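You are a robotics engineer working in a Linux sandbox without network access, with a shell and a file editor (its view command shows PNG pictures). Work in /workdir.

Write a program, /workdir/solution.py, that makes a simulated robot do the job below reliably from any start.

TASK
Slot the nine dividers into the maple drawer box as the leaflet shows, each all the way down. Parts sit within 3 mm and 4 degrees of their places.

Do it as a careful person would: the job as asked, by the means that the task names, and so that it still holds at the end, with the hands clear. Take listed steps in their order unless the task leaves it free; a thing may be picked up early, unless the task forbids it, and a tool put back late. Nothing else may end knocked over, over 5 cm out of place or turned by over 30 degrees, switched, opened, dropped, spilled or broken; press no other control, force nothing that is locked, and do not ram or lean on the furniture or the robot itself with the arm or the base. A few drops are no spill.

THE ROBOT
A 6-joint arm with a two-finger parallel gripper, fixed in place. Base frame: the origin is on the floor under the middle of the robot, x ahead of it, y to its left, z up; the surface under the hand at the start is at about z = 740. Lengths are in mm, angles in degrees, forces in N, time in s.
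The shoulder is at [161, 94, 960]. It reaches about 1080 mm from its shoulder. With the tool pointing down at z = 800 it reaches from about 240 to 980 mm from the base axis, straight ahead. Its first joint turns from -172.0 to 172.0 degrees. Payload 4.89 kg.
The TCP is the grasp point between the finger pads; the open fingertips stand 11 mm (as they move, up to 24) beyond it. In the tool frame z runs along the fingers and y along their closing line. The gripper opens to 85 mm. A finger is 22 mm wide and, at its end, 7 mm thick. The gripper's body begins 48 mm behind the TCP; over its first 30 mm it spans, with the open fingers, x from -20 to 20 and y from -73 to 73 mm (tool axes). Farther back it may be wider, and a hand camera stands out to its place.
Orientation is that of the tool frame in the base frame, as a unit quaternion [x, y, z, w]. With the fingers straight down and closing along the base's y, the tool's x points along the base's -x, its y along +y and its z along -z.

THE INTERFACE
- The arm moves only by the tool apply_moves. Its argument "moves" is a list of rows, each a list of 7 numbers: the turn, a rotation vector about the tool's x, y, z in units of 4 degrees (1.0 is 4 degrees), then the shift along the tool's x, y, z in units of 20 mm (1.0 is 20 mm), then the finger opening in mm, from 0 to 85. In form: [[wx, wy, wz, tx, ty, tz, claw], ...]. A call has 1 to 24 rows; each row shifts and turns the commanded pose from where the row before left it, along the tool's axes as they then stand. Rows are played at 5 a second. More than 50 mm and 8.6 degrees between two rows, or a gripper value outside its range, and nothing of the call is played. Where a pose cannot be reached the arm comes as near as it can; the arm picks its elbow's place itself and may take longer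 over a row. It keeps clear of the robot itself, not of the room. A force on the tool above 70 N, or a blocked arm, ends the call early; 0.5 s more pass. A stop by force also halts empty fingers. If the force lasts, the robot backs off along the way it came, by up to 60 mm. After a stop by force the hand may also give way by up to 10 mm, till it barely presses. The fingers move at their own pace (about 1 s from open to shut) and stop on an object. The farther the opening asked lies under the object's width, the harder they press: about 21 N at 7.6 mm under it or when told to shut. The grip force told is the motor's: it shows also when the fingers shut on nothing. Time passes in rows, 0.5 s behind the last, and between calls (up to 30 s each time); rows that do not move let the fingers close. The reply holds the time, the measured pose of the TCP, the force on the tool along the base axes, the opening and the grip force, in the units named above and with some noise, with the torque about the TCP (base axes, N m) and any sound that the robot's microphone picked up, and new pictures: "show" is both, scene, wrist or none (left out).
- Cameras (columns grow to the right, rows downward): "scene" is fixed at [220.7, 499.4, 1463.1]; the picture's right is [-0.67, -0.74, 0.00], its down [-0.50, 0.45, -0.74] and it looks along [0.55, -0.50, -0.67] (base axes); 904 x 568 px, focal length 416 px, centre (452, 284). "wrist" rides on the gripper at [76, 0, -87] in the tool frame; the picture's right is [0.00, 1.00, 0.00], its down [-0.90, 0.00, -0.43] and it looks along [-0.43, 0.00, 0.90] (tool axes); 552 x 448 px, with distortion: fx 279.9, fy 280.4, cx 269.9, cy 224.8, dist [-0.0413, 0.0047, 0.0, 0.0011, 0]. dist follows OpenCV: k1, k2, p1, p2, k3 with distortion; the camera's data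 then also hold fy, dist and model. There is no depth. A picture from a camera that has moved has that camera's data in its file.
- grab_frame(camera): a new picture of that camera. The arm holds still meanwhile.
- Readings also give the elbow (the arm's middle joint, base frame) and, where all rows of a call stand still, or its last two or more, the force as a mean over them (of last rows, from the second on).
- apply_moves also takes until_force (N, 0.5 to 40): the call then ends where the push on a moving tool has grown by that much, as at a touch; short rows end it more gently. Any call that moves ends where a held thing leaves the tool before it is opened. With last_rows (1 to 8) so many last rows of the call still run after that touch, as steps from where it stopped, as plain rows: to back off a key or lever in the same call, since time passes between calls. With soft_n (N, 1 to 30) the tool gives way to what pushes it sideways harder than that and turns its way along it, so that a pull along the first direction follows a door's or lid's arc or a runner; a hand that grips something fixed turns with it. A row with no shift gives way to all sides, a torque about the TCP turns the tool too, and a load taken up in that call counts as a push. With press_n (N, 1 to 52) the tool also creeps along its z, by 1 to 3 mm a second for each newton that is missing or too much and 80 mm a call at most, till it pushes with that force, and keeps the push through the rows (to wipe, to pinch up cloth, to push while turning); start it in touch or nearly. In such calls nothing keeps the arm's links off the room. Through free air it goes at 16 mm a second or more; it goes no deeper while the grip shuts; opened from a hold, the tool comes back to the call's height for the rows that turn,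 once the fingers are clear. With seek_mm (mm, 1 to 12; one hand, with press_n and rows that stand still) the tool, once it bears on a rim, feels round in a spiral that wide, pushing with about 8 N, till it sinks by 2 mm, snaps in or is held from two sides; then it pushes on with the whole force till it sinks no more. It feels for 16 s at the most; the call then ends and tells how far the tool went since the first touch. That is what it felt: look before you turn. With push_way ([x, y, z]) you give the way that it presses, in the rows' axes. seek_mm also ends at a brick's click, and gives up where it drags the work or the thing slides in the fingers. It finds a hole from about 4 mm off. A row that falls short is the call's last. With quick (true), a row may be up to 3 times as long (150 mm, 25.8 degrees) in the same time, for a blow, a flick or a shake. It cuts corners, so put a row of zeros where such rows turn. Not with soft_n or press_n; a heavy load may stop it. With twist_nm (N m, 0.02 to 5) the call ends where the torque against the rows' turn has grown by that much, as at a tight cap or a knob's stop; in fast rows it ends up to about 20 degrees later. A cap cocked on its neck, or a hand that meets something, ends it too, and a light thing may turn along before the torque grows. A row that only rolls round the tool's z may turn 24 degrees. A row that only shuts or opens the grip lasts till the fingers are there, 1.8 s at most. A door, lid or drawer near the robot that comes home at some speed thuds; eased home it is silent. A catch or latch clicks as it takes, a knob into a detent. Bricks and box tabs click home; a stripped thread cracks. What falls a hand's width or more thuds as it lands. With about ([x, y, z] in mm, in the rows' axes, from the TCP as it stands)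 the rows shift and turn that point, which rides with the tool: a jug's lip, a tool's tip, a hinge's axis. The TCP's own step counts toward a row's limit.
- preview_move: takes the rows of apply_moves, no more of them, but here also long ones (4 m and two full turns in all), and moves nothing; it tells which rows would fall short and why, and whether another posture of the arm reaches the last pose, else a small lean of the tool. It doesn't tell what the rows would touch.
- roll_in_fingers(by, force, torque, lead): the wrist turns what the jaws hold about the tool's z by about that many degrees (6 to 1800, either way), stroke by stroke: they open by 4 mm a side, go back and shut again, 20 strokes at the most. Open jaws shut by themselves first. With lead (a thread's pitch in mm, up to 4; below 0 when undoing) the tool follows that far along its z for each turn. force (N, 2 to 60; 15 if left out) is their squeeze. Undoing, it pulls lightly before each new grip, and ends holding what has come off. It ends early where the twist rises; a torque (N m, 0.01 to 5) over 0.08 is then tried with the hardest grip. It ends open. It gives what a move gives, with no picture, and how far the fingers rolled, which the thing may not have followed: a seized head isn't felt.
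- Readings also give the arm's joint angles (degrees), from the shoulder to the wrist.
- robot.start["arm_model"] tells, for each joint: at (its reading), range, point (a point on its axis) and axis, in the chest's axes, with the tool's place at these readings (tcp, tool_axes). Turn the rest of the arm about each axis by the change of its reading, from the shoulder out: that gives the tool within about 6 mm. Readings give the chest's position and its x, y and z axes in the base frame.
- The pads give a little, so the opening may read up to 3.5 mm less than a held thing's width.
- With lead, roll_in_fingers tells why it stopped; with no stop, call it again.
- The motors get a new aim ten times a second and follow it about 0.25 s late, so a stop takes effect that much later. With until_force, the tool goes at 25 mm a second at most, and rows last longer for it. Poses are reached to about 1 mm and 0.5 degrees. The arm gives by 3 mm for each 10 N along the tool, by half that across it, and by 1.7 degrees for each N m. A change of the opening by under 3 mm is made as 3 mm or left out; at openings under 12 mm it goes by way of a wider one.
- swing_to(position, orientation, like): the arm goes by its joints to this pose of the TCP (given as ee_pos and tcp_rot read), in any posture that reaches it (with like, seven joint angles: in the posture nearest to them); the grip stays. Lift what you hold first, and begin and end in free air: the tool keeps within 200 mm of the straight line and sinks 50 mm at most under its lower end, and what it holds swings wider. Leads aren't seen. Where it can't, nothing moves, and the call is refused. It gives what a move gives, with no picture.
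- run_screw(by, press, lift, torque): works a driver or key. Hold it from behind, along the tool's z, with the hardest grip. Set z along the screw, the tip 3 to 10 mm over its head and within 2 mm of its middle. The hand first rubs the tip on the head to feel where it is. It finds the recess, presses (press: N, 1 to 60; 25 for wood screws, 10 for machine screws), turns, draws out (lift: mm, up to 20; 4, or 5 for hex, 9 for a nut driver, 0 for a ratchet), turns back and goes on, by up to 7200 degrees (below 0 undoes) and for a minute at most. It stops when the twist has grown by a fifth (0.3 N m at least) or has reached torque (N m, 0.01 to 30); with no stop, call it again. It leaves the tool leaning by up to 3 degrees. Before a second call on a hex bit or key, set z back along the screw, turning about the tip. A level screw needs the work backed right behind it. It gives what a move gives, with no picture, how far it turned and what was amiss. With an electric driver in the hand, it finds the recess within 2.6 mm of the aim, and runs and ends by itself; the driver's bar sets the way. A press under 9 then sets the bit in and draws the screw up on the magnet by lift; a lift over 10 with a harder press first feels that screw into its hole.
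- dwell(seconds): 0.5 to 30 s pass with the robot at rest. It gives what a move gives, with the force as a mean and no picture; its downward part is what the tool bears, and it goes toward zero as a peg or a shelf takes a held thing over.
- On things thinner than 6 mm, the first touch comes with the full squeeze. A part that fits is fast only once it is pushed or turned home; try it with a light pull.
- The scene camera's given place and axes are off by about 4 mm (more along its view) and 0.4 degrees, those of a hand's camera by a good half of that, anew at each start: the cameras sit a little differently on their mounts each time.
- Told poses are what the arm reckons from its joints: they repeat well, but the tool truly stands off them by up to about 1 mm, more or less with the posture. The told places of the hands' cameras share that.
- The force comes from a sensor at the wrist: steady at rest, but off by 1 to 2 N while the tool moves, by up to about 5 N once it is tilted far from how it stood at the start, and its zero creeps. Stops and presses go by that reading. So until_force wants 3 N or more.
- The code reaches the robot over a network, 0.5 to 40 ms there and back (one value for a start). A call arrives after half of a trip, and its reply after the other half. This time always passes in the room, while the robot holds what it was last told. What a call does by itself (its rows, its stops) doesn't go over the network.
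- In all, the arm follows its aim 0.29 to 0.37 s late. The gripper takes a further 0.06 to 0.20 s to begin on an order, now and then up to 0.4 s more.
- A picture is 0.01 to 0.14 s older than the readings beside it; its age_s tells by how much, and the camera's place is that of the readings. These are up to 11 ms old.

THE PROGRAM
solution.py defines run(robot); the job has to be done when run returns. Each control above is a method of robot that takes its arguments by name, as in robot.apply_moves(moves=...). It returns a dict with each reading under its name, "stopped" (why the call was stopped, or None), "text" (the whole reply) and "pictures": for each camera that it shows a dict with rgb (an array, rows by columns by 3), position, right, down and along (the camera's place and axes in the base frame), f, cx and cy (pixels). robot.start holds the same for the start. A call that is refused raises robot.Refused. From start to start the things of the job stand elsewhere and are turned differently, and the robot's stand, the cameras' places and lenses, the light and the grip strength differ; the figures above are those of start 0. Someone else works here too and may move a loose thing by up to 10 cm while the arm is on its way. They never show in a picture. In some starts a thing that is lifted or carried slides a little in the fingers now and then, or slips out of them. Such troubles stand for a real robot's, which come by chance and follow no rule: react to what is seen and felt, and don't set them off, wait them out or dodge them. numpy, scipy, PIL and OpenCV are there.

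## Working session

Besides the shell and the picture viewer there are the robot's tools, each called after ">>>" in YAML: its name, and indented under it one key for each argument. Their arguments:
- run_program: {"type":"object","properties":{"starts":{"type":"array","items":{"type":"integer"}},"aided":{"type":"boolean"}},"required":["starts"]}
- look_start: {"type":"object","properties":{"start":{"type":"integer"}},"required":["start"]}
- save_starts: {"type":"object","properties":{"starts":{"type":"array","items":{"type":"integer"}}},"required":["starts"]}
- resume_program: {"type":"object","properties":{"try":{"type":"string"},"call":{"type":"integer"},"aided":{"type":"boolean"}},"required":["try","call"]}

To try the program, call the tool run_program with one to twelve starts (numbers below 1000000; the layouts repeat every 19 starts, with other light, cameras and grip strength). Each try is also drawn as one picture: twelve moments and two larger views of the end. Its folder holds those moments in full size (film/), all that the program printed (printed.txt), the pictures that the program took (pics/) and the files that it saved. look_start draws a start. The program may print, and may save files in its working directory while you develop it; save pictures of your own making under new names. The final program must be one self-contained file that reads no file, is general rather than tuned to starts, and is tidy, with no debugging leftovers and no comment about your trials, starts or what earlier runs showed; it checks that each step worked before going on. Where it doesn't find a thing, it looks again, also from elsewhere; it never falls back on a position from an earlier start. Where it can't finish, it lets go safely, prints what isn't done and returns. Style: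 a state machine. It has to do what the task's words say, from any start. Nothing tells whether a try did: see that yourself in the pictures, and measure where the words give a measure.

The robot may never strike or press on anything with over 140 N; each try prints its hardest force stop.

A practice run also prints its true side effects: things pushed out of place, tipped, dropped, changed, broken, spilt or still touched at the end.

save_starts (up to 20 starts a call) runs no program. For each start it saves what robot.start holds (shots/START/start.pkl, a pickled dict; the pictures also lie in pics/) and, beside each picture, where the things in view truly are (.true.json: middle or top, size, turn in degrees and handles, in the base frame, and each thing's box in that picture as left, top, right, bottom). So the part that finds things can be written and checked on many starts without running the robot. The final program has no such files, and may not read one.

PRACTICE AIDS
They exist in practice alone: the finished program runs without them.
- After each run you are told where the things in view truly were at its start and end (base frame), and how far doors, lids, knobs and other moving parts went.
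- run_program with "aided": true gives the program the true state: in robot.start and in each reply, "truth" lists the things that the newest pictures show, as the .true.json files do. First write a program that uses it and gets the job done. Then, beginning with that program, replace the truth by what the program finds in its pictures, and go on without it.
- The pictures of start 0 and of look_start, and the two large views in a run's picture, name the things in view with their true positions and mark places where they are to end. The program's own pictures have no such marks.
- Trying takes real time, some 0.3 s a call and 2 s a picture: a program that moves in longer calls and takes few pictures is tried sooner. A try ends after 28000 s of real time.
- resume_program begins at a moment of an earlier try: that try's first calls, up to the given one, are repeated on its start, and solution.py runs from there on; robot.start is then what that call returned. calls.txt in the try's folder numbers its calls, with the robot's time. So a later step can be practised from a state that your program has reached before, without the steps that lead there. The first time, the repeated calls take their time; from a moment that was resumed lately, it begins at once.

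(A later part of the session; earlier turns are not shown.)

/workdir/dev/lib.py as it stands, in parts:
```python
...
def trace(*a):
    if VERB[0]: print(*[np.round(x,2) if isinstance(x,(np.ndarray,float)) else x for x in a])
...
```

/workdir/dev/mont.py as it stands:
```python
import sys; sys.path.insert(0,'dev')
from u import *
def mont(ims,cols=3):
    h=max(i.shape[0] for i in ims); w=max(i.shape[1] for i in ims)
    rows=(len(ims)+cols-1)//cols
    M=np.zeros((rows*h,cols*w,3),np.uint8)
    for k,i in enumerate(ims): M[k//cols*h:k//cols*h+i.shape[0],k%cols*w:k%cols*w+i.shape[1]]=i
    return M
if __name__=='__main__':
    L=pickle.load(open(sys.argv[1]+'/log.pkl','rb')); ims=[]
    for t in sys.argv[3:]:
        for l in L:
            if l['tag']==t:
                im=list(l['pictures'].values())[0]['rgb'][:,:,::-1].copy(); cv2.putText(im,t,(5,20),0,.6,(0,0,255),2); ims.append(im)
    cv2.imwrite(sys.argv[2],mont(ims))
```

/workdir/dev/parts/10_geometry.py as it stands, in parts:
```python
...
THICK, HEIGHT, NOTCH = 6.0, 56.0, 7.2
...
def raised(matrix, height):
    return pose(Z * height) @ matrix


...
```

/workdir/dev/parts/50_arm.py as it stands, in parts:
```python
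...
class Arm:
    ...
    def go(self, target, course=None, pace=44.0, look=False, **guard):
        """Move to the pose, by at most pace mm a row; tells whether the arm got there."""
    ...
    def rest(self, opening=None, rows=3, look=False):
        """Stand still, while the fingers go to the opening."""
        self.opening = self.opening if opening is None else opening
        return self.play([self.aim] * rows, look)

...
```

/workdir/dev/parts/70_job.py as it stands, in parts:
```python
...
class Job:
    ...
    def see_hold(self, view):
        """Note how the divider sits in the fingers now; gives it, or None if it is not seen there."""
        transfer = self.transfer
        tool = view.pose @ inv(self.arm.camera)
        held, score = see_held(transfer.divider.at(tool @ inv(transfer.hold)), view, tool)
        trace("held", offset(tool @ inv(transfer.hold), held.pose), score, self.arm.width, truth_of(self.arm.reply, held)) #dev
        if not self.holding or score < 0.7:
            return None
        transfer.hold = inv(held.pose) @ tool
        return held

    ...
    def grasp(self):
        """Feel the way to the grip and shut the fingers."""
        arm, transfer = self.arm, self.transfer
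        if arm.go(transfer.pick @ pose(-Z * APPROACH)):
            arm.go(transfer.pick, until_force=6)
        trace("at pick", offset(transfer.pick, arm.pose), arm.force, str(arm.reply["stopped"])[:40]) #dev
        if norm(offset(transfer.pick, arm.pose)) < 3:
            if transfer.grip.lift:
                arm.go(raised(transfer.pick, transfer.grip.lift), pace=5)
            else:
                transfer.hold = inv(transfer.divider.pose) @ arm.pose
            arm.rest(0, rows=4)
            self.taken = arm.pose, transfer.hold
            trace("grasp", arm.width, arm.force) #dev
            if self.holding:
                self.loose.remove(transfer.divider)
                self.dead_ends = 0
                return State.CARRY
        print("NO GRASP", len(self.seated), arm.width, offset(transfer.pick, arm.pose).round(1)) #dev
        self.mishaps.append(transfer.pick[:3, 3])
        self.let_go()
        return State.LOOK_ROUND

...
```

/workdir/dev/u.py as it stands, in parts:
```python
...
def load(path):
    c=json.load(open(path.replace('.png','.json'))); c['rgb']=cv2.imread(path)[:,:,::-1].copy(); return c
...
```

```bash
cd /workdir && cat dev/build.py dev/logger.py dev/lib.py dev/show.py dev/calls.py dev/t11.py; ls; ls tries 2>/dev/null | tail -30; ls dev
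```

```text
import glob,sys,re
src=''.join(open(f).read() for f in sorted(glob.glob('/workdir/dev/parts/*.py')))
if len(sys.argv)>1 and sys.argv[1]=='final':
    src=''.join(l for l in src.splitlines(True) if not l.rstrip().endswith('#dev')).rstrip()+'\n'
else:
    for f in sys.argv[1:]: src+=open(f).read()
    src+='\n_TRACE=[]\ndef trace(*a): _TRACE.append(" ".join(str(np.round(x,2)) if isinstance(x,(np.ndarray,float)) else str(x) for x in a))\nnp.set_printoptions(suppress=True,linewidth=200)\n'+open('/workdir/dev/logger.py').read()
open('/workdir/solution.py','w').write(src); compile(src,'solution.py','exec'); print(len(src.splitlines()),'lines')


# ---- development only
import pickle as _pickle, traceback as _tb
def truth_of(reply, thing):
    ts=[t for t in reply.get('truth',[]) if 'divider' in t['name'] and t['size'][0]==2*thing.shape.high[0]]
    if not ts: return ''
    t=min(ts,key=lambda t:norm(t['centre']-thing.pose[:3,3])); rise=abs(thing.pose[2,0])*t['size'][0]
    return f"| err {np.round(thing.pose[:3,3]-t['centre'],1)} rise {rise:.0f}/{t['foot_top_z'][1]-t['foot_top_z'][0]-56:.0f} yaw {t['yaw']} tilt {t['tilt']}"
_run = run
class _Logged:
    def __init__(self, robot):
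        self._r = robot; self.start = robot.start; self.Refused = robot.Refused; self.log = [('start', {}, robot.start)]
    def __getattr__(self, name):
        def call(**kw):
            r = getattr(self._r, name)(**kw); self.log.append((name, kw, r)); return r
        return call
def run(robot):
    r = _Logged(robot)
    try: _run(r)
    except Exception: print('CRASH', _tb.format_exc())
    print('cpu',round(__import__('time').process_time()))
    _pickle.dump(r.log, open('log.pkl', 'wb'))
    open('trace.txt', 'w').write('\n'.join(_TRACE))
import glob,sys,pickle,json,time
sys.path.insert(0,'/workdir/dev')
for _f in sorted(glob.glob('/workdir/dev/parts/*.py')): exec(compile(open(_f).read(),_f,'exec'))
np.set_printoptions(precision=2,suppress=True,linewidth=170)
from mont import mont
def bgr(p): return np.ascontiguousarray(p['rgb'][:,:,::-1])
def truth_box(tr):
    m=[t for t in tr if t['name'].startswith('maple')]
    if not m:
        t=[t for t in tr if t['name'].startswith('full')][0]; return pose([t['centre'][0]+35,t['centre'][1]-290,740])
    t=m[0]
    return pose([t['centre'][0],t['centre'][1]+28,740])
def draw(view,things,s=2,reach=2,others=(),by_outline=False):
    im=cv2.resize(np.clip(view.colours[:,:,::-1],0,255).astype(np.uint8),None,fx=s,fy=s,interpolation=cv2.INTER_CUBIC)
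    for t in things:
        sc=view.scan(t,reach,[o for o in list(things)+list(others) if o is not t],by_outline)
        px=(view.project(sc.points)+.5)*s-.5
        for p,e,f in zip(px,sc.misses,sc.found): cv2.circle(im,(int(round(p[0])),int(round(p[1]))),1 if s>1 else 0,(255,0,0) if not f else (0,255,0) if abs(e)<.8 else (0,0,255),-1)
    return im

VERB=[False]
def trace(*a):
    if VERB[0]: print(*[np.round(x,2) if isinstance(x,(np.ndarray,float)) else x for x in a])
def views_of(L):
    return [View(r['pictures']['wrist'],r['grip_width']) for n,k,r in L[1:] if 'wrist' in r.get('pictures',{})]
def true_pose(t):
    return pose(t['centre'],[0,0,t['yaw']])
"""show.py run call.. : wrist pictures of these calls"""
from lib import *
L=pickle.load(open(sys.argv[1]+'/log.pkl','rb'))
if len(sys.argv)==2:
    for i,(n,k,r) in enumerate(L):
        if r.get('pictures'): print(i,r.get('time_s'),np.round(r.get('ee_pos',0)),end='; ')
else:
    ims=[]
    for i in map(int,sys.argv[2:]):
        for p in L[i][2]['pictures'].values():
            im=bgr(p).copy(); cv2.putText(im,str(i),(5,20),0,.6,(0,0,255),2); ims.append(im)
    cv2.imwrite('v/t.png',mont(ims,3))
from lib import *
L=pickle.load(open(sys.argv[1]+'/log.pkl','rb')); a,b=int(sys.argv[2]),int(sys.argv[3])
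for i,(n,k,r) in enumerate(L):
    if a<=i<=b and "time_s" in r:
        print(i,n,len(k.get('moves',[])),{x:y for x,y in k.items() if x!='moves'},'t',r['time_s'],np.array(r['ee_pos']),np.array(r['joint angles']),'w',r['grip_width'],'F',np.array(r['ft_force']),str(r.get('stopped'))[:150],[l for l in r.get('text','').split('\n') if 'heard' in l or 'note' in l.lower()])
from lib import *
class R: pass
REL=[('first long',-173,0,90),('second long',-209,0,-90),('full',-35,290,0),('medium',-35,390,0),('medium',-35,340,0),('short',45,-410,0),('short',45,-355,0),('short',-105,-410,0),('short',-105,-355,0)]
def world(k):
    r=R(); r.start=pickle.load(open(f'shots/{k}/start.pkl','rb')); arm=Arm(r)
    tr=json.load(open(glob.glob(f'shots/{k}/pics/*scene.true.json')[0])); tr=tr if isinstance(tr,list) else tr['things']
    B=truth_box(tr); dr=Thing(DRAWER,B)
    return arm,dr,[Thing(SHAPES[a],B@pose((x,y,33),Z*t),a) for a,x,y,t in REL]
def tell(P,T):
    if T is None: return 'NONE'
    a,b=T.over(T.pick),T.over(T.goal@T.hold); c=P.course(T,a,b); h=T.hold
    return f"{T.purpose.name[:3]}{h[0,3]:.0f}/{np.degrees(np.arcsin(h[0,2])):.0f}/b{28-h[2,3]:.0f}/{c[0]:.0f},{c[1]}/{T.level:.0f}/r{min(P.arm.room(a),P.arm.room(b)):.0f}"
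if __name__=='__main__':
  for k in map(int,sys.argv[1:]) if len(sys.argv)>1 else range(19):
    arm,dr,loose=world(k); stands=list(loose); seated=[]; out=[]; t0=time.time()
    for step in range(9):
        d=loose.pop(0); P=Planner(arm,dr,loose+seated,stands,[]); T=P.seating(d,step)
        if T is None:
            T=P.righting(d,step); out.append(tell(P,T)+'>')
            if T: T=P.seating(d.at(T.goal),step)
        out.append(tell(P,T)); seated.append(d.at(seats(dr,step)[0]))
    print(k,dr.pose[:2,3],*out,round(time.time()-t0,1))
dev
pics
runs
shots
solution.py
start0
v
aided_hack.py
build.py
calls.py
col.pkl
geo.py
hov.pkl
hov2.pkl
lib.py
logger.py
mont.py
parts
parts_v1
r1.py
show.py
t1.py
t10.py
t11.py
t12.py
t13.py
t14.py
t15.py
t16.py
t17.py
t18.py
t19.py
t2.py
t20.py
t3.py
t4.py
t5.py
t6.py
t7.py
t8.py
t9.py
tr.py
u.py
x_survey.py
```

View /workdir/start0/pics/000_scene.png

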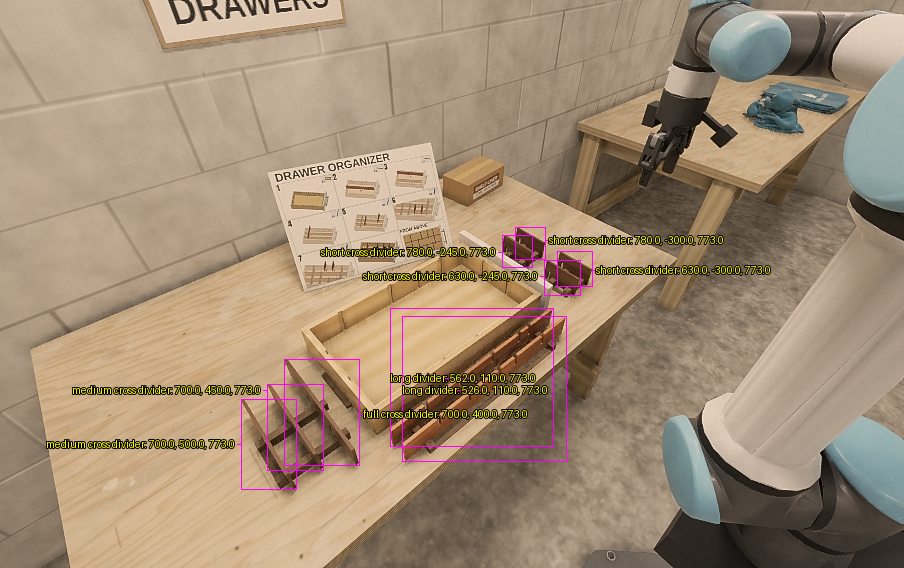

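```bash
cd /workdir && ls runs | tail -12; cat runs/014_start13/printed.txt; grep -n "" runs/014_start13/trace.txt | sed -n 60,260p | cut -c1-220
```

```text
013_start0
013_start12
013_start13
013_start17
013_start18
013_start5
013_start6
013_start9
014_start13
014_start17
014_start18
014_start5
LOST 1 SEAT 100.0 [-210.    9.  165.] stopped in row 5: th 0.0
LOST 4 SEAT 271.2 [  4. 233. 141.] stopped in row 10: t 0.0
LAY 4 medium [  1. 308.  22. -91.  17.   1.] 
LOST 4 LAY 366.4 [-24. 313. 139.] stopped in row 5: th 19.2
TAKE BACK 4
LAY 4 medium [ -2. 326.  23. -89.  19.   1.] 
STAND 4 medium [ -50. -238.  101.  -90.    0.    0.] scoop
All nine dividers are seated.
cpu 102
60:== PLAN 1 146.4
61:plan SEAT second long from [-209.36    0.13   33.47    0.18   -0.26  -89.97] hold [ -9.   0.  18.   0. 180.   0.] to [42.  0. 40. -0. -0. 90.] 118.0 0.0
62:== LOCATE 1 146.4
63:locate [-0.16 -0.13  0.08  0.15 -0.05 -0.05] 0.85 0.75
64:== GRASP 1 162.7
65:at pick [ 0.21  0.28 -0.28 -0.06 -0.23 -0.15] [-0.3   0.49  0.31] None
66:grasp 6.0 [-0.66  0.44  0.47]
67:== CARRY 1 169.3
68:borne True [476.1 119.4 905.1] 6.0 None []
69:held [-0.1   0.22 -0.46 -0.13  0.43  0.01] 1.11 6.0 | err [ 0.7  0.5 -0.3] rise 2/0 yaw 90.0 tilt 0
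70:borne True [728.  101.1 904.8] 6.0 None []
71:held [-0.03  0.06 -2.88  0.05 -0.31  0.13] 1.19 6.0 | err [ 0.2  0.1 -1. ] rise 4/7 yaw -90.0 tilt 1
72:== ALIGN 1 180.2
73:held [ 0.    0.01 -0.03  0.02  0.    0.  ] 1.2 6.0 | err [ 0.2  0.1 -1.1] rise 4/7 yaw -90.0 tilt 1
74:drawer [-0.16  0.1   0.19 -0.01 -0.01 -0.04] 0.9
75:misses [ 0.39  1.67 37.59  0.38  0.02 41.35]
76:held [-0.04 -0.03  0.18  0.03  0.01 -0.02] 1.19 6.0 | err [ 1.  -0.4 -1.6] rise 1/4 yaw -90.0 tilt 0
77:drawer [-0.16 -0.01  0.28 -0.01 -0.   -0.03] 0.95
78:misses [0.27 1.56 0.86 0.27 0.02 0.36]
79:== INSERT 1 184.7
80:in -0.65 [-0.91 -0.1   2.93] None
81:== RELEASE 1 189.6
82:released [-0.64 -0.77 -0.05  0.09  0.04 -0.03] [0.88 0.84]
83:== PLAN 2 194.7
84:plan SEAT full from [-35.17 289.83  33.44   0.12   1.15 179.95] hold [ 78.   0.  18. 180.   0.   0.] to [ -0. 145.  40.  -0.   0. 180.] 94.0 0.0
85:== LOCATE 2 194.7
86:locate [ 0.1  -0.3  -0.01 -0.24 -0.01 -0.  ] 0.85 0.46
87:== GRASP 2 199.6
88:at pick [-0.47  0.52  0.04 -0.26  0.25 -0.02] [0.06 0.74 0.25] None
89:grasp 6.0 [-0.09  0.85  0.37]
90:== CARRY 2 206.0
91:borne True [572.2 400.3 880.2] 6.0 None []
92:held [-0.28 -0.45 -2.18 -0.17 -0.02 -0.07] 1.22 6.0 | err [-0.2 -0.3 -2.1] rise 1/0 yaw 0.0 tilt 0
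93:borne True [608.  255.1 882. ] 6.0 None []
94:held [ 0.04  0.02  0.22 -0.04 -0.11  0.  ] 1.25 6.0 | err [ 0.5  0.3 -2.1] rise 1/0 yaw 0.0 tilt 0
95:== ALIGN 2 210.2
96:held [ 0.04 -0.02  0.06 -0.02 -0.03  0.01] 1.28 6.0 | err [ 0.5  0.3 -2.1] rise 2/0 yaw 0.0 tilt 0
97:drawer [-0.12 -0.01  0.24  0.    0.   -0.  ] 0.96
98:misses [ 0.04  1.3  17.54  0.05  0.7  19.13]
99:held [ 0.   -0.01 -0.07 -0.02  0.08 -0.  ] 1.22 6.0 | err [ 0.5 -0.3 -2.5] rise 0/1 yaw 0.0 tilt 0
100:drawer [-0.35 -0.23 -0.21  0.   -0.01  0.  ] 0.99
101:misses [0.17 1.   0.16 0.17 0.39 0.23]
102:== INSERT 2 214.0
103:in -1.03 [-0.65 -0.03  2.84] None
104:== RELEASE 2 219.0
105:released [-0.   -0.22  0.29  0.03 -0.02 -0.14] [0.76 0.  ]
106:== PLAN 3 223.9
107:plan SEAT medium from [-35.17 391.01  33.01   1.81   0.    -0.09] hold [-42.   0.  18.   0. 180.   0.] to [-34.5  60.   40.   -0.   -0.   -0. ] 94.0 0.0
108:== LOCATE 3 223.9
109:locate [-3.37 -0.11 -0.01  0.07  0.    0.05] 0.86 0.31
110:== GRASP 3 226.9
111:at pick [-0.03 -0.09  0.29  0.04 -0.01  0.11] [ 0.29 -0.09  0.34] None
112:grasp 6.0 [ 0.39 -1.55  0.44]
113:== CARRY 3 233.1
114:borne True [604.1 500.9 881.2] 6.0 None []
115:held [ 3.69  0.05 -1.61 -0.01  0.43 -0.01] 0.88 6.0 | err [ 0.   0.9 -2.4] rise 2/0 yaw 0.0 tilt 2
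116:borne True [605.3 170.  880.4] 6.0 None []
117:held [ 0.02 -0.1   0.02 -0.05 -0.01  0.  ] 1.16 6.0 | err [ 0.4  0.9 -2.5] rise 0/1 yaw 0.0 tilt 0
118:== ALIGN 3 238.4
119:held [ 0.01 -0.01 -0.01 -0.02 -0.01 -0.  ] 1.16 6.0 | err [ 0.4  0.9 -2.6] rise 0/1 yaw 0.0 tilt 0
120:drawer [-0.45 -0.16  0.17 -0.   -0.   -0.02] 0.99
121:misses [ 0.35  0.7  17.94  0.35  0.59 17.76]
122:held [-0.03 -0.01  0.07  0.   -0.01  0.  ] 1.14 6.0 | err [ 1.1  0.3 -1.7] rise 0/1 yaw 0.0 tilt 0
123:drawer [-0.36 -0.26  0.    0.   -0.01 -0.  ] 0.95
124:misses [0.02 0.26 0.1  0.02 0.18 0.22]
125:== INSERT 3 242.2
126:in -1.01 [-0.23  0.45  1.75] stopped in row 13: the force on the tool
127:== RELEASE 3 247.1
128:released [ 0.17 -0.17  0.53  0.02 -0.03 -0.14] [0.67 0.48]
129:== PLAN 4 251.7
130:plan SEAT medium from [-35.28 340.44  33.64   0.56   0.09  -0.1 ] hold [ 42.   0.  18. 180.   0.   0.] to [  34.5 -145.    40.    -0.     0.   180. ] 94.0 0.0
131:== LOCATE 4 251.7
132:locate [ 0.73 -0.27 -0.03 -0.1  -0.02  0.03] 0.79 0.93
133:== GRASP 4 260.4
134:at pick [ 0.08 -0.03  0.05 -0.    0.19  0.08] [ 0.17  0.14 -0.14] None
135:grasp 6.0 [ 0.25 -0.09  0.1 ]
136:== CARRY 4 266.6
137:borne True [692.9 450.2 880.5] 6.0 None []
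138:held [-1.22 -0.01 -1.96 -0.03 -0.32 -0.02] 1.29 6.0 | err [ 0.1 -0.1 -1.3] rise 1/0 yaw 0.0 tilt 0
139:borne False [689.3 342.7 880.4] 0.0 stopped in row 10: the held thing left the tool; the command []
140:== TAKE_BACK 4 271.2
141:== LOOK_ROUND 4 271.2
142:drawer [685.51 109.96 739.52   0.01   0.     0.03] [ 1.51  0.09  3.2   0.19  0.09 -0.06] 14
143:== SURVEY 4 320.3
144:seated first long [0.33 1.08 0.77 0.33 1.2  1.05] 0.87
145:seated second long [0.41 1.11 1.47 0.41 1.16 1.1 ] 0.88
146:seated full [0.46 0.13 0.47 0.46 0.1  0.62] 0.74
147:seated medium [0.91 0.48 0.47 0.91 0.52 1.03] 0.84
148:   medium [  1.34 308.01  22.03 -90.85  17.23   1.6 ] 2.6286807 | err [ 0.7 -0.  -0.4] rise 37/-12 yaw -10.0 tilt 92
149:   short [  44.97 -410.91   33.19   -1.57   -0.08    0.06] 1.7693958 | err [ 0.7 -0.9 -0.3] rise 0/0 yaw 0.0 tilt 0
150:   short [-105.24 -410.27   33.28   -0.42   -0.19   -0.09] 1.7560223 | err [ 0.5 -0.4 -0.2] rise 0/0 yaw 0.0 tilt 0
151:   short [  44.85 -355.33   33.1    -0.06   -0.01    0.02] 1.8257482 | err [ 0.5 -0.4 -0.4] rise 0/0 yaw 0.0 tilt 0
152:   short [-105.14 -355.25   33.32    0.1     0.18    0.22] 1.8108352 | err [ 0.5 -0.3 -0.2] rise 0/0 yaw 0.0 tilt 0
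153:lumps []
154:== LOOK_CLOSER 4 320.3
155:== SURVEY 4 341.6
156:seated first long [0.3  1.02 0.92 0.3  1.26 0.73] 0.86
157:seated second long [0.41 1.04 1.62 0.42 1.35 0.66] 0.89
158:seated full [0.64 0.82 0.28 0.64 1.15 0.33] 0.77
159:seated medium [1.03 0.6  0.41 1.03 0.61 1.2 ] 0.83
160:   medium [  1.4  308.06  21.88 -90.81  17.12   1.49] 2.477594 | err [ 0.8  0.  -0.6] rise 37/-12 yaw -10.0 tilt 92
161:   short [  44.97 -410.91   33.19   -1.57   -0.08    0.06] 1.7693958 | err [ 0.7 -0.9 -0.3] rise 0/0 yaw 0.0 tilt 0
162:   short [-105.24 -410.27   33.28   -0.42   -0.19   -0.09] 1.7560223 | err [ 0.5 -0.4 -0.2] rise 0/0 yaw 0.0 tilt 0
163:   short [  44.85 -355.33   33.1    -0.06   -0.01    0.02] 1.8257482 | err [ 0.5 -0.4 -0.4] rise 0/0 yaw 0.0 tilt 0
164:   short [-105.14 -355.25   33.32    0.1     0.18    0.22] 1.8108352 | err [ 0.5 -0.3 -0.2] rise 0/0 yaw 0.0 tilt 0
165:lumps []
166:== PLAN 4 341.6
167:plan LAY medium from [  1.4  308.06  21.88 -90.81  17.12   1.49] hold [-30.   -16.61   0.     0.   127.28 127.28] to [ -50. -238.  101.  -90.   -0.   -0.] 94.0 0.0
168:== LOCATE 4 341.6
169:locate [-0.    0.11  0.01  0.03 -0.   -0.11] 0.87 0.67
170:== GRASP 4 358.5
171:at pick [-0.2   0.3  -0.28  0.11  0.01 -0.  ] [ 0.63 -0.23 -0.08] None
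172:grasp 56.0 [ 0.92 -0.22  2.07]
173:== CARRY 4 364.9
174:borne False [661.6 423.4 878.5] 19.2 stopped in row 5: the held thing left the tool; the commande []
175:== TAKE_BACK 4 366.4
176:== SET_DOWN 4 367.7
177:down 8.9 [1.  0.4 1.2] stopped in row 3: the force on the tool 
178:down 8.8 [0.5 1.1 1.4] stopped in row 1: the force on the tool 
179:down 8.9 [0.1 0.8 1.7] stopped in row 1: the force on the tool 
180:down 9.6 [0.4 0.1 1.5] stopped in row 1: the force on the tool 
181:down 8.9 [0.7 1.  1.3] stopped in row 1: the force on the tool 
182:== RELEASE 4 390.9
183:== LOOK_ROUND 4 396.2
184:drawer [685.55 109.86 739.48   0.01   0.     0.04] [ 1.32  0.08  3.32  0.19  0.11 -0.07] 14
185:== SURVEY 4 441.9
186:seated first long [0.38 1.   1.06 0.39 1.31 0.66] 0.86
187:seated second long [0.43 1.05 1.41 0.43 1.27 0.94] 0.89
188:seated full [0.54 0.24 0.65 0.54 0.07 0.76] 0.74
189:seated medium [0.94 0.42 0.49 0.94 0.52 0.88] 0.84
190:   medium [ -1.87 325.76  22.77 -88.76  19.23   0.58] 2.2495584 | err [ 0.4 -0.4 -0.7] rise 39/-11 yaw -12.0 tilt 90
191:   short [  44.84 -410.63   32.95   -1.12    0.04    0.04] 1.8103704 | err [ 0.7 -0.7 -0.6] rise 0/0 yaw 0.0 tilt 0
192:   short [-105.   -410.45   33.2    -0.76   -0.     -0.07] 1.7488289 | err [ 0.9 -0.7 -0.4] rise 0/0 yaw 0.0 tilt 0
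193:   short [  44.71 -355.24   33.03   -0.12    0.04    0.04] 1.7871187 | err [ 0.5 -0.4 -0.5] rise 0/0 yaw 0.0 tilt 0
194:   short [-105.06 -355.36   33.1    -0.22    0.08    0.2 ] 1.7628134 | err [ 0.7 -0.6 -0.5] rise 0/0 yaw 0.0 tilt 0
195:lumps []
196:== LOOK_CLOSER 4 441.9
197:== SURVEY 4 466.1
198:seated first long [0.32 0.96 1.08 0.32 1.31 0.66] 0.86
199:seated second long [0.41 1.03 1.44 0.41 1.35 0.85] 0.89
200:seated full [0.69 0.57 0.68 0.69 0.93 0.22] 0.77
201:seated medium [1.02 0.45 0.45 1.01 0.53 0.99] 0.84
202:   medium [ -1.86 325.89  22.79 -88.74  19.28   0.6 ] 2.5415378 | err [ 0.4 -0.3 -0.7] rise 40/-11 yaw -12.0 tilt 90
203:   short [  44.84 -410.63   32.95   -1.12    0.04    0.04] 1.8103704 | err [ 0.7 -0.7 -0.6] rise 0/0 yaw 0.0 tilt 0
204:   short [-105.   -410.45   33.2    -0.76   -0.     -0.07] 1.7488289 | err [ 0.9 -0.7 -0.4] rise 0/0 yaw 0.0 tilt 0
205:   short [  44.71 -355.24   33.03   -0.12    0.04    0.04] 1.7871187 | err [ 0.5 -0.4 -0.5] rise 0/0 yaw 0.0 tilt 0
206:   short [-105.06 -355.36   33.1    -0.22    0.08    0.2 ] 1.7628134 | err [ 0.7 -0.6 -0.5] rise 0/0 yaw 0.0 tilt 0
207:lumps []
208:== PLAN 4 466.1
209:plan LAY medium from [ -1.86 325.89  22.79 -88.74  19.28   0.6 ] hold [-50.   -16.61   0.     0.   127.28 127.28] to [ -50. -238.  101.  -90.    0.    0.] 94.0 0.0
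210:== LOCATE 4 466.1
211:locate [ 0.1   0.28 -0.02  0.06 -0.03 -0.12] 0.85 0.56
212:== GRASP 4 485.4
213:at pick [ 0.13  0.46  0.3   0.13  0.08 -0.22] [ 0.61  0.47 -0.08] None
214:grasp 56.0 [0.53 0.69 0.08]
215:== CARRY 4 491.8
216:borne True [639.4 445.6 883.2] 56.0 None []
217:borne True [ 584.6 -127.5  872.6] 56.0 None []
218:== SET_DOWN 4 498.6
219:down 0.63 [0.3 1.  1.3] stopped in row 2: the force on the tool 
220:== RELEASE 4 500.2
221:== PLAN 4 504.7
222:plan STAND medium from [ -50. -238.  101.  -90.    0.    0.] hold [  0.     0.    27.96   0.   180.     0.  ] to [-208.98    0.06   27.99   -0.     -0.01  -89.99] 118.0 15.6
223:== LOCATE 4 504.7
224:locate [-0.96 -0.29  1.66  0.41 -0.37 -0.19] 0.72 0.69
225:== GRASP 4 509.5
226:at pick [-0.7  -0.17 -0.09  0.06 -0.16  0.13] [1.58 1.84 0.46] None
227:grasp 6.0 [ 1.78  2.3  -0.34]
228:== CARRY 4 518.0
229:borne True [ 634.7 -105.4  891.7] 6.0 None []
230:borne True [476.2 109.4 913.9] 6.0 None []
231:== SET_DOWN 4 524.4
232:down 12.66 [-0.2  0.7  2.2] stopped in row 3: the force on the tool 
233:down 12.66 [0.3 0.1 0.9] stopped in row 1: the force on the tool 
234:down 12.36 [-0.3  0.1  0.6] stopped in row 1: the force on the tool 
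235:down 12.26 [0.6 0.6 1.9] stopped in row 1: the force on the tool 
236:down 12.26 [-0.6  0.4  2.2] stopped in row 1: the force on the tool 
237:== RELEASE 4 548.1
238:== LOOK_ROUND 4 552.7
239:drawer [685.39 109.75 739.22   0.     0.     0.02] [ 1.37 -0.11  3.43  0.19  0.09 -0.06] 14
240:== SURVEY 4 599.6
241:seated first long [0.27 1.02 1.14 0.27 1.23 0.57] 0.86
242:seated second long [0.42 1.05 1.52 0.42 1.22 1.07] 0.88
243:seated full [0.5  0.43 0.64 0.5  0.09 0.46] 0.7
244:seated medium [0.95 0.22 0.22 0.95 0.38 0.86] 0.79
245:   short [  44.89 -410.67   33.11   -1.14    0.03    0.07] 1.8042412 | err [ 0.4 -0.9 -0.7] rise 0/0 yaw 0.0 tilt 0
246:   medium [-210.97    1.02   28.29   -0.25    0.03  -89.68] 3.7280242 | err [ 0.4 -0.3 -0.5] rise 0/0 yaw -90.0 tilt 0
247:   short [-105.11 -355.21   33.22    0.08    0.18    0.24] 1.7488849 | err [ 0.4 -0.5 -0.6] rise 0/0 yaw 0.0 tilt 0
248:   short [-105.07 -410.26   33.31   -0.45   -0.07   -0.1 ] 1.6861612 | err [ 0.4 -0.5 -0.5] rise 0/0 yaw 0.0 tilt 0
249:   short [  44.86 -355.24   33.     -0.06    0.12    0.04] 1.822503 | err [ 0.4 -0.5 -0.8] rise 0/0 yaw 0.0 tilt 0
250:lumps []
251:== PLAN 4 599.6
252:plan SEAT medium from [-210.97    1.02   28.29   -0.25    0.03  -89.68] hold [ 42.   0.  18. 180.   0.   0.] to [  34.5 -145.    40.    -0.    -0.   180. ] 94.0 0.0
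253:== LOCATE 4 599.6
254:locate [ 0.11  0.21  0.06  0.03  0.03 -0.09] 0.88 0.96
255:== GRASP 4 608.0
256:at pick [-0.07  0.37 -0.64  0.07  0.13 -0.15] [0.24 0.46 0.48] None
257:grasp 6.0 [0.26 0.48 0.61]
258:== CARRY 4 614.4
259:borne True [474.8  68.8 881.2] 6.0 None []
260:held [-0.99 -0.1  -2.02  0.13 -0.15  0.02] 1.28 6.0 | err [ 1.1  0.3 -2.6] rise 1/0 yaw -90.0 tilt 0
```

```bash
cd /workdir && cat > dev/t21.py <<'E'
from lib import *
L=pickle.load(open(sys.argv[1]+'/log.pkl','rb')); a,b=float(sys.argv[2]),float(sys.argv[3]); name=sys.argv[4]
for i,(n,k,r) in enumerate(L):
    if 'time_s' in r and a<=r['time_s']<=b:
        print(i,r['time_s'],np.array(r['ee_pos']),r['grip_width'],np.array(r['ft_force']),'pic' if r.get('pictures') else '',[(np.array(t['centre']),t['tilt'],t['foot_top_z']) for t in r.get('truth',[]) if name in t['name'] and t['centre'][2]!=780])
E
python3 dev/t21.py runs/014_start13 495 555 medium; ls runs/014_start13 runs/014_start13/film
```

```text
165 498.6 [ 584.6 -127.5  872.6] 56.0 [ 0.1  1.1 -0.3]  [(array([ 634., -128.,  853.]), 90, [843.0, 862.0])]
166 500.2 [ 584.4 -126.9  857.4] 56.0 [0.3 1.  1.3]  [(array([ 634., -127.,  841.]), 90, [838.0, 844.0])]
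167 501.7 [ 584.3 -126.9  857.4] 66.0 [-0.3  1.   0.4]  [(array([ 634., -127.,  841.]), 90, [838.0, 844.0])]
168 503.4 [ 584.3 -126.9  899.4] 66.0 [-0.2  0.5 -0.6]  [(array([ 634., -127.,  841.]), 90, [838.0, 844.0])]
169 504.7 [ 584.3 -126.9  899.3] 66.0 [ 0.1  0.5 -0.6]  [(array([ 634., -127.,  841.]), 90, [838.0, 844.0])]
170 509.5 [635.8 -71.6 903.1] 30.0 [1.7 1.7 0. ] pic [(array([ 634., -127.,  841.]), 90, [838.0, 844.0])]
171 511.0 [634.4 -70.6 870.1] 30.0 [2.5 2.1 0.8]  [(array([ 634., -127.,  841.]), 90, [838.0, 844.0])]
172 513.8 [ 635.3 -106.   848.2] 30.0 [1.7 1.8 0.4]  [(array([ 634., -127.,  841.]), 90, [838.0, 844.0])]
173 515.9 [ 635.4 -106.   863.9] 30.0 [ 1.9  2.4 -0.4]  [(array([ 634., -129.,  845.]), 74, [834.0, 855.0])]
174 518.0 [ 635.4 -106.   863.8] 6.0 [ 1.9  2.3 -0.4]  [(array([ 634., -140.,  842.]), 57, [822.0, 862.0])]
175 519.3 [ 634.7 -105.4  891.7] 6.0 [ 1.9  2.  -0.5]  [(array([ 634., -140.,  870.]), 57, [850.0, 890.0])]
176 524.4 [476.2 109.4 913.9] 6.0 [ 0.7  0.5 -0.7]  [(array([476., 110., 873.]), 2, [842.0, 904.0])]
177 529.7 [477.3 109.3 808.1] 6.0 [-0.2  0.7  2.2]  [(array([477., 111., 768.]), 0, [740.0, 796.0])]
178 531.4 [476.4 109.9 822.8] 6.0 [-0.5  1.1 -0.4]  [(array([476., 111., 783.]), 1, [754.0, 811.0])]
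179 532.7 [476.4 109.9 822.7] 6.0 [-0.8  1.2 -0.4]  [(array([476., 111., 783.]), 1, [754.0, 811.0])]
180 534.3 [477.6 110.1 808.1] 6.0 [0.3 0.1 0.9]  [(array([477., 111., 768.]), 1, [740.0, 796.0])]
181 536.0 [477.2 110.  823.2] 6.0 [-0.6  0.3 -0.8]  [(array([477., 111., 783.]), 1, [755.0, 811.0])]
182 537.3 [475.3 110.  823. ] 6.0 [ 0.3  0.5 -0.7]  [(array([475., 111., 783.]), 0, [755.0, 811.0])]
183 538.9 [475.5 109.9 807.8] 6.0 [-0.3  0.1  0.6]  [(array([475., 111., 768.]), 0, [740.0, 796.0])]
184 540.6 [475.3 109.9 823. ] 6.0 [ 0.4  0.5 -1.1]  [(array([475., 111., 783.]), 0, [755.0, 811.0])]
185 541.9 [478.8 109.3 822.7] 6.0 [ 0.   0.1 -0.8]  [(array([478., 111., 783.]), 1, [754.0, 811.0])]
186 543.5 [478.6 109.8 807.7] 6.0 [0.6 0.6 1.9]  [(array([478., 111., 768.]), 1, [740.0, 796.0])]
187 545.2 [478.5 109.8 822.8] 6.0 [ 0.1  0.2 -0.9]  [(array([478., 111., 783.]), 1, [755.0, 811.0])]
188 546.5 [474.4 109.3 822.8] 6.0 [ 0.2  0.7 -0.3]  [(array([474., 111., 783.]), 1, [754.0, 812.0])]
189 548.1 [474.4 109.5 807.7] 6.0 [-0.6  0.4  2.2]  [(array([474., 111., 768.]), 0, [740.0, 796.0])]
190 549.8 [474.4 109.5 807.7] 30.0 [-0.4  0.4  0.9]  [(array([474., 111., 768.]), 0, [740.0, 796.0])]
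191 551.4 [474.4 109.6 849.4] 30.0 [-0.3  0.1 -0.7]  [(array([474., 111., 768.]), 0, [740.0, 796.0])]
192 552.7 [474.3 109.5 879.3] 30.0 [-0.1  0.3 -0.2]  [(array([474., 111., 768.]), 0, [740.0, 796.0])]
runs/014_start13:
calls.txt
film
film.png
log.pkl
pics
printed.txt
solution.py
trace.txt

runs/014_start13/film:
00_0s.png
01_22s.png
02_75s.png
03_99s.png
04_127s.png
05_192s.png
06_241s.png
07_335s.png
08_422s.png
09_539s.png
10_743s.png
11_791s.png
```

```bash
cd /workdir && python3 - <<'E'
import re
p='dev/parts/70_job.py'; s=open(p).read()
s=s.replace("""        if not self.holding or score < 0.7:""","""        if not self.holding or score < 0.6:""")
s=s.replace("""        arm, transfer = self.arm, self.transfer
        if not self.taken or arm.width < THICK / 2:
            self.taken = None
""","""        arm, transfer = self.arm, self.transfer
        arm.rest()
        if not self.taken or arm.width < THICK / 2:
            self.taken = None
""")
s=s.replace("""            if transfer.grip.lift:
                arm.go(raised(transfer.pick, transfer.grip.lift), pace=5)
            else:
                transfer.hold = inv(transfer.divider.pose) @ arm.pose
            arm.rest(0, rows=4)
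""","""            if transfer.grip.lift:
                arm.go(raised(transfer.pick, transfer.grip.lift / 3), pace=5)
                arm.rest(0)
                trace("pinch", arm.width, arm.force) #dev
                arm.go(raised(transfer.pick, transfer.grip.lift), pace=5)
            else:
                transfer.hold = inv(transfer.divider.pose) @ arm.pose
                arm.rest(0, rows=4)
""")
open(p,'w').write(s)
E
python3 dev/build.py
```

```text
1641 lines
```

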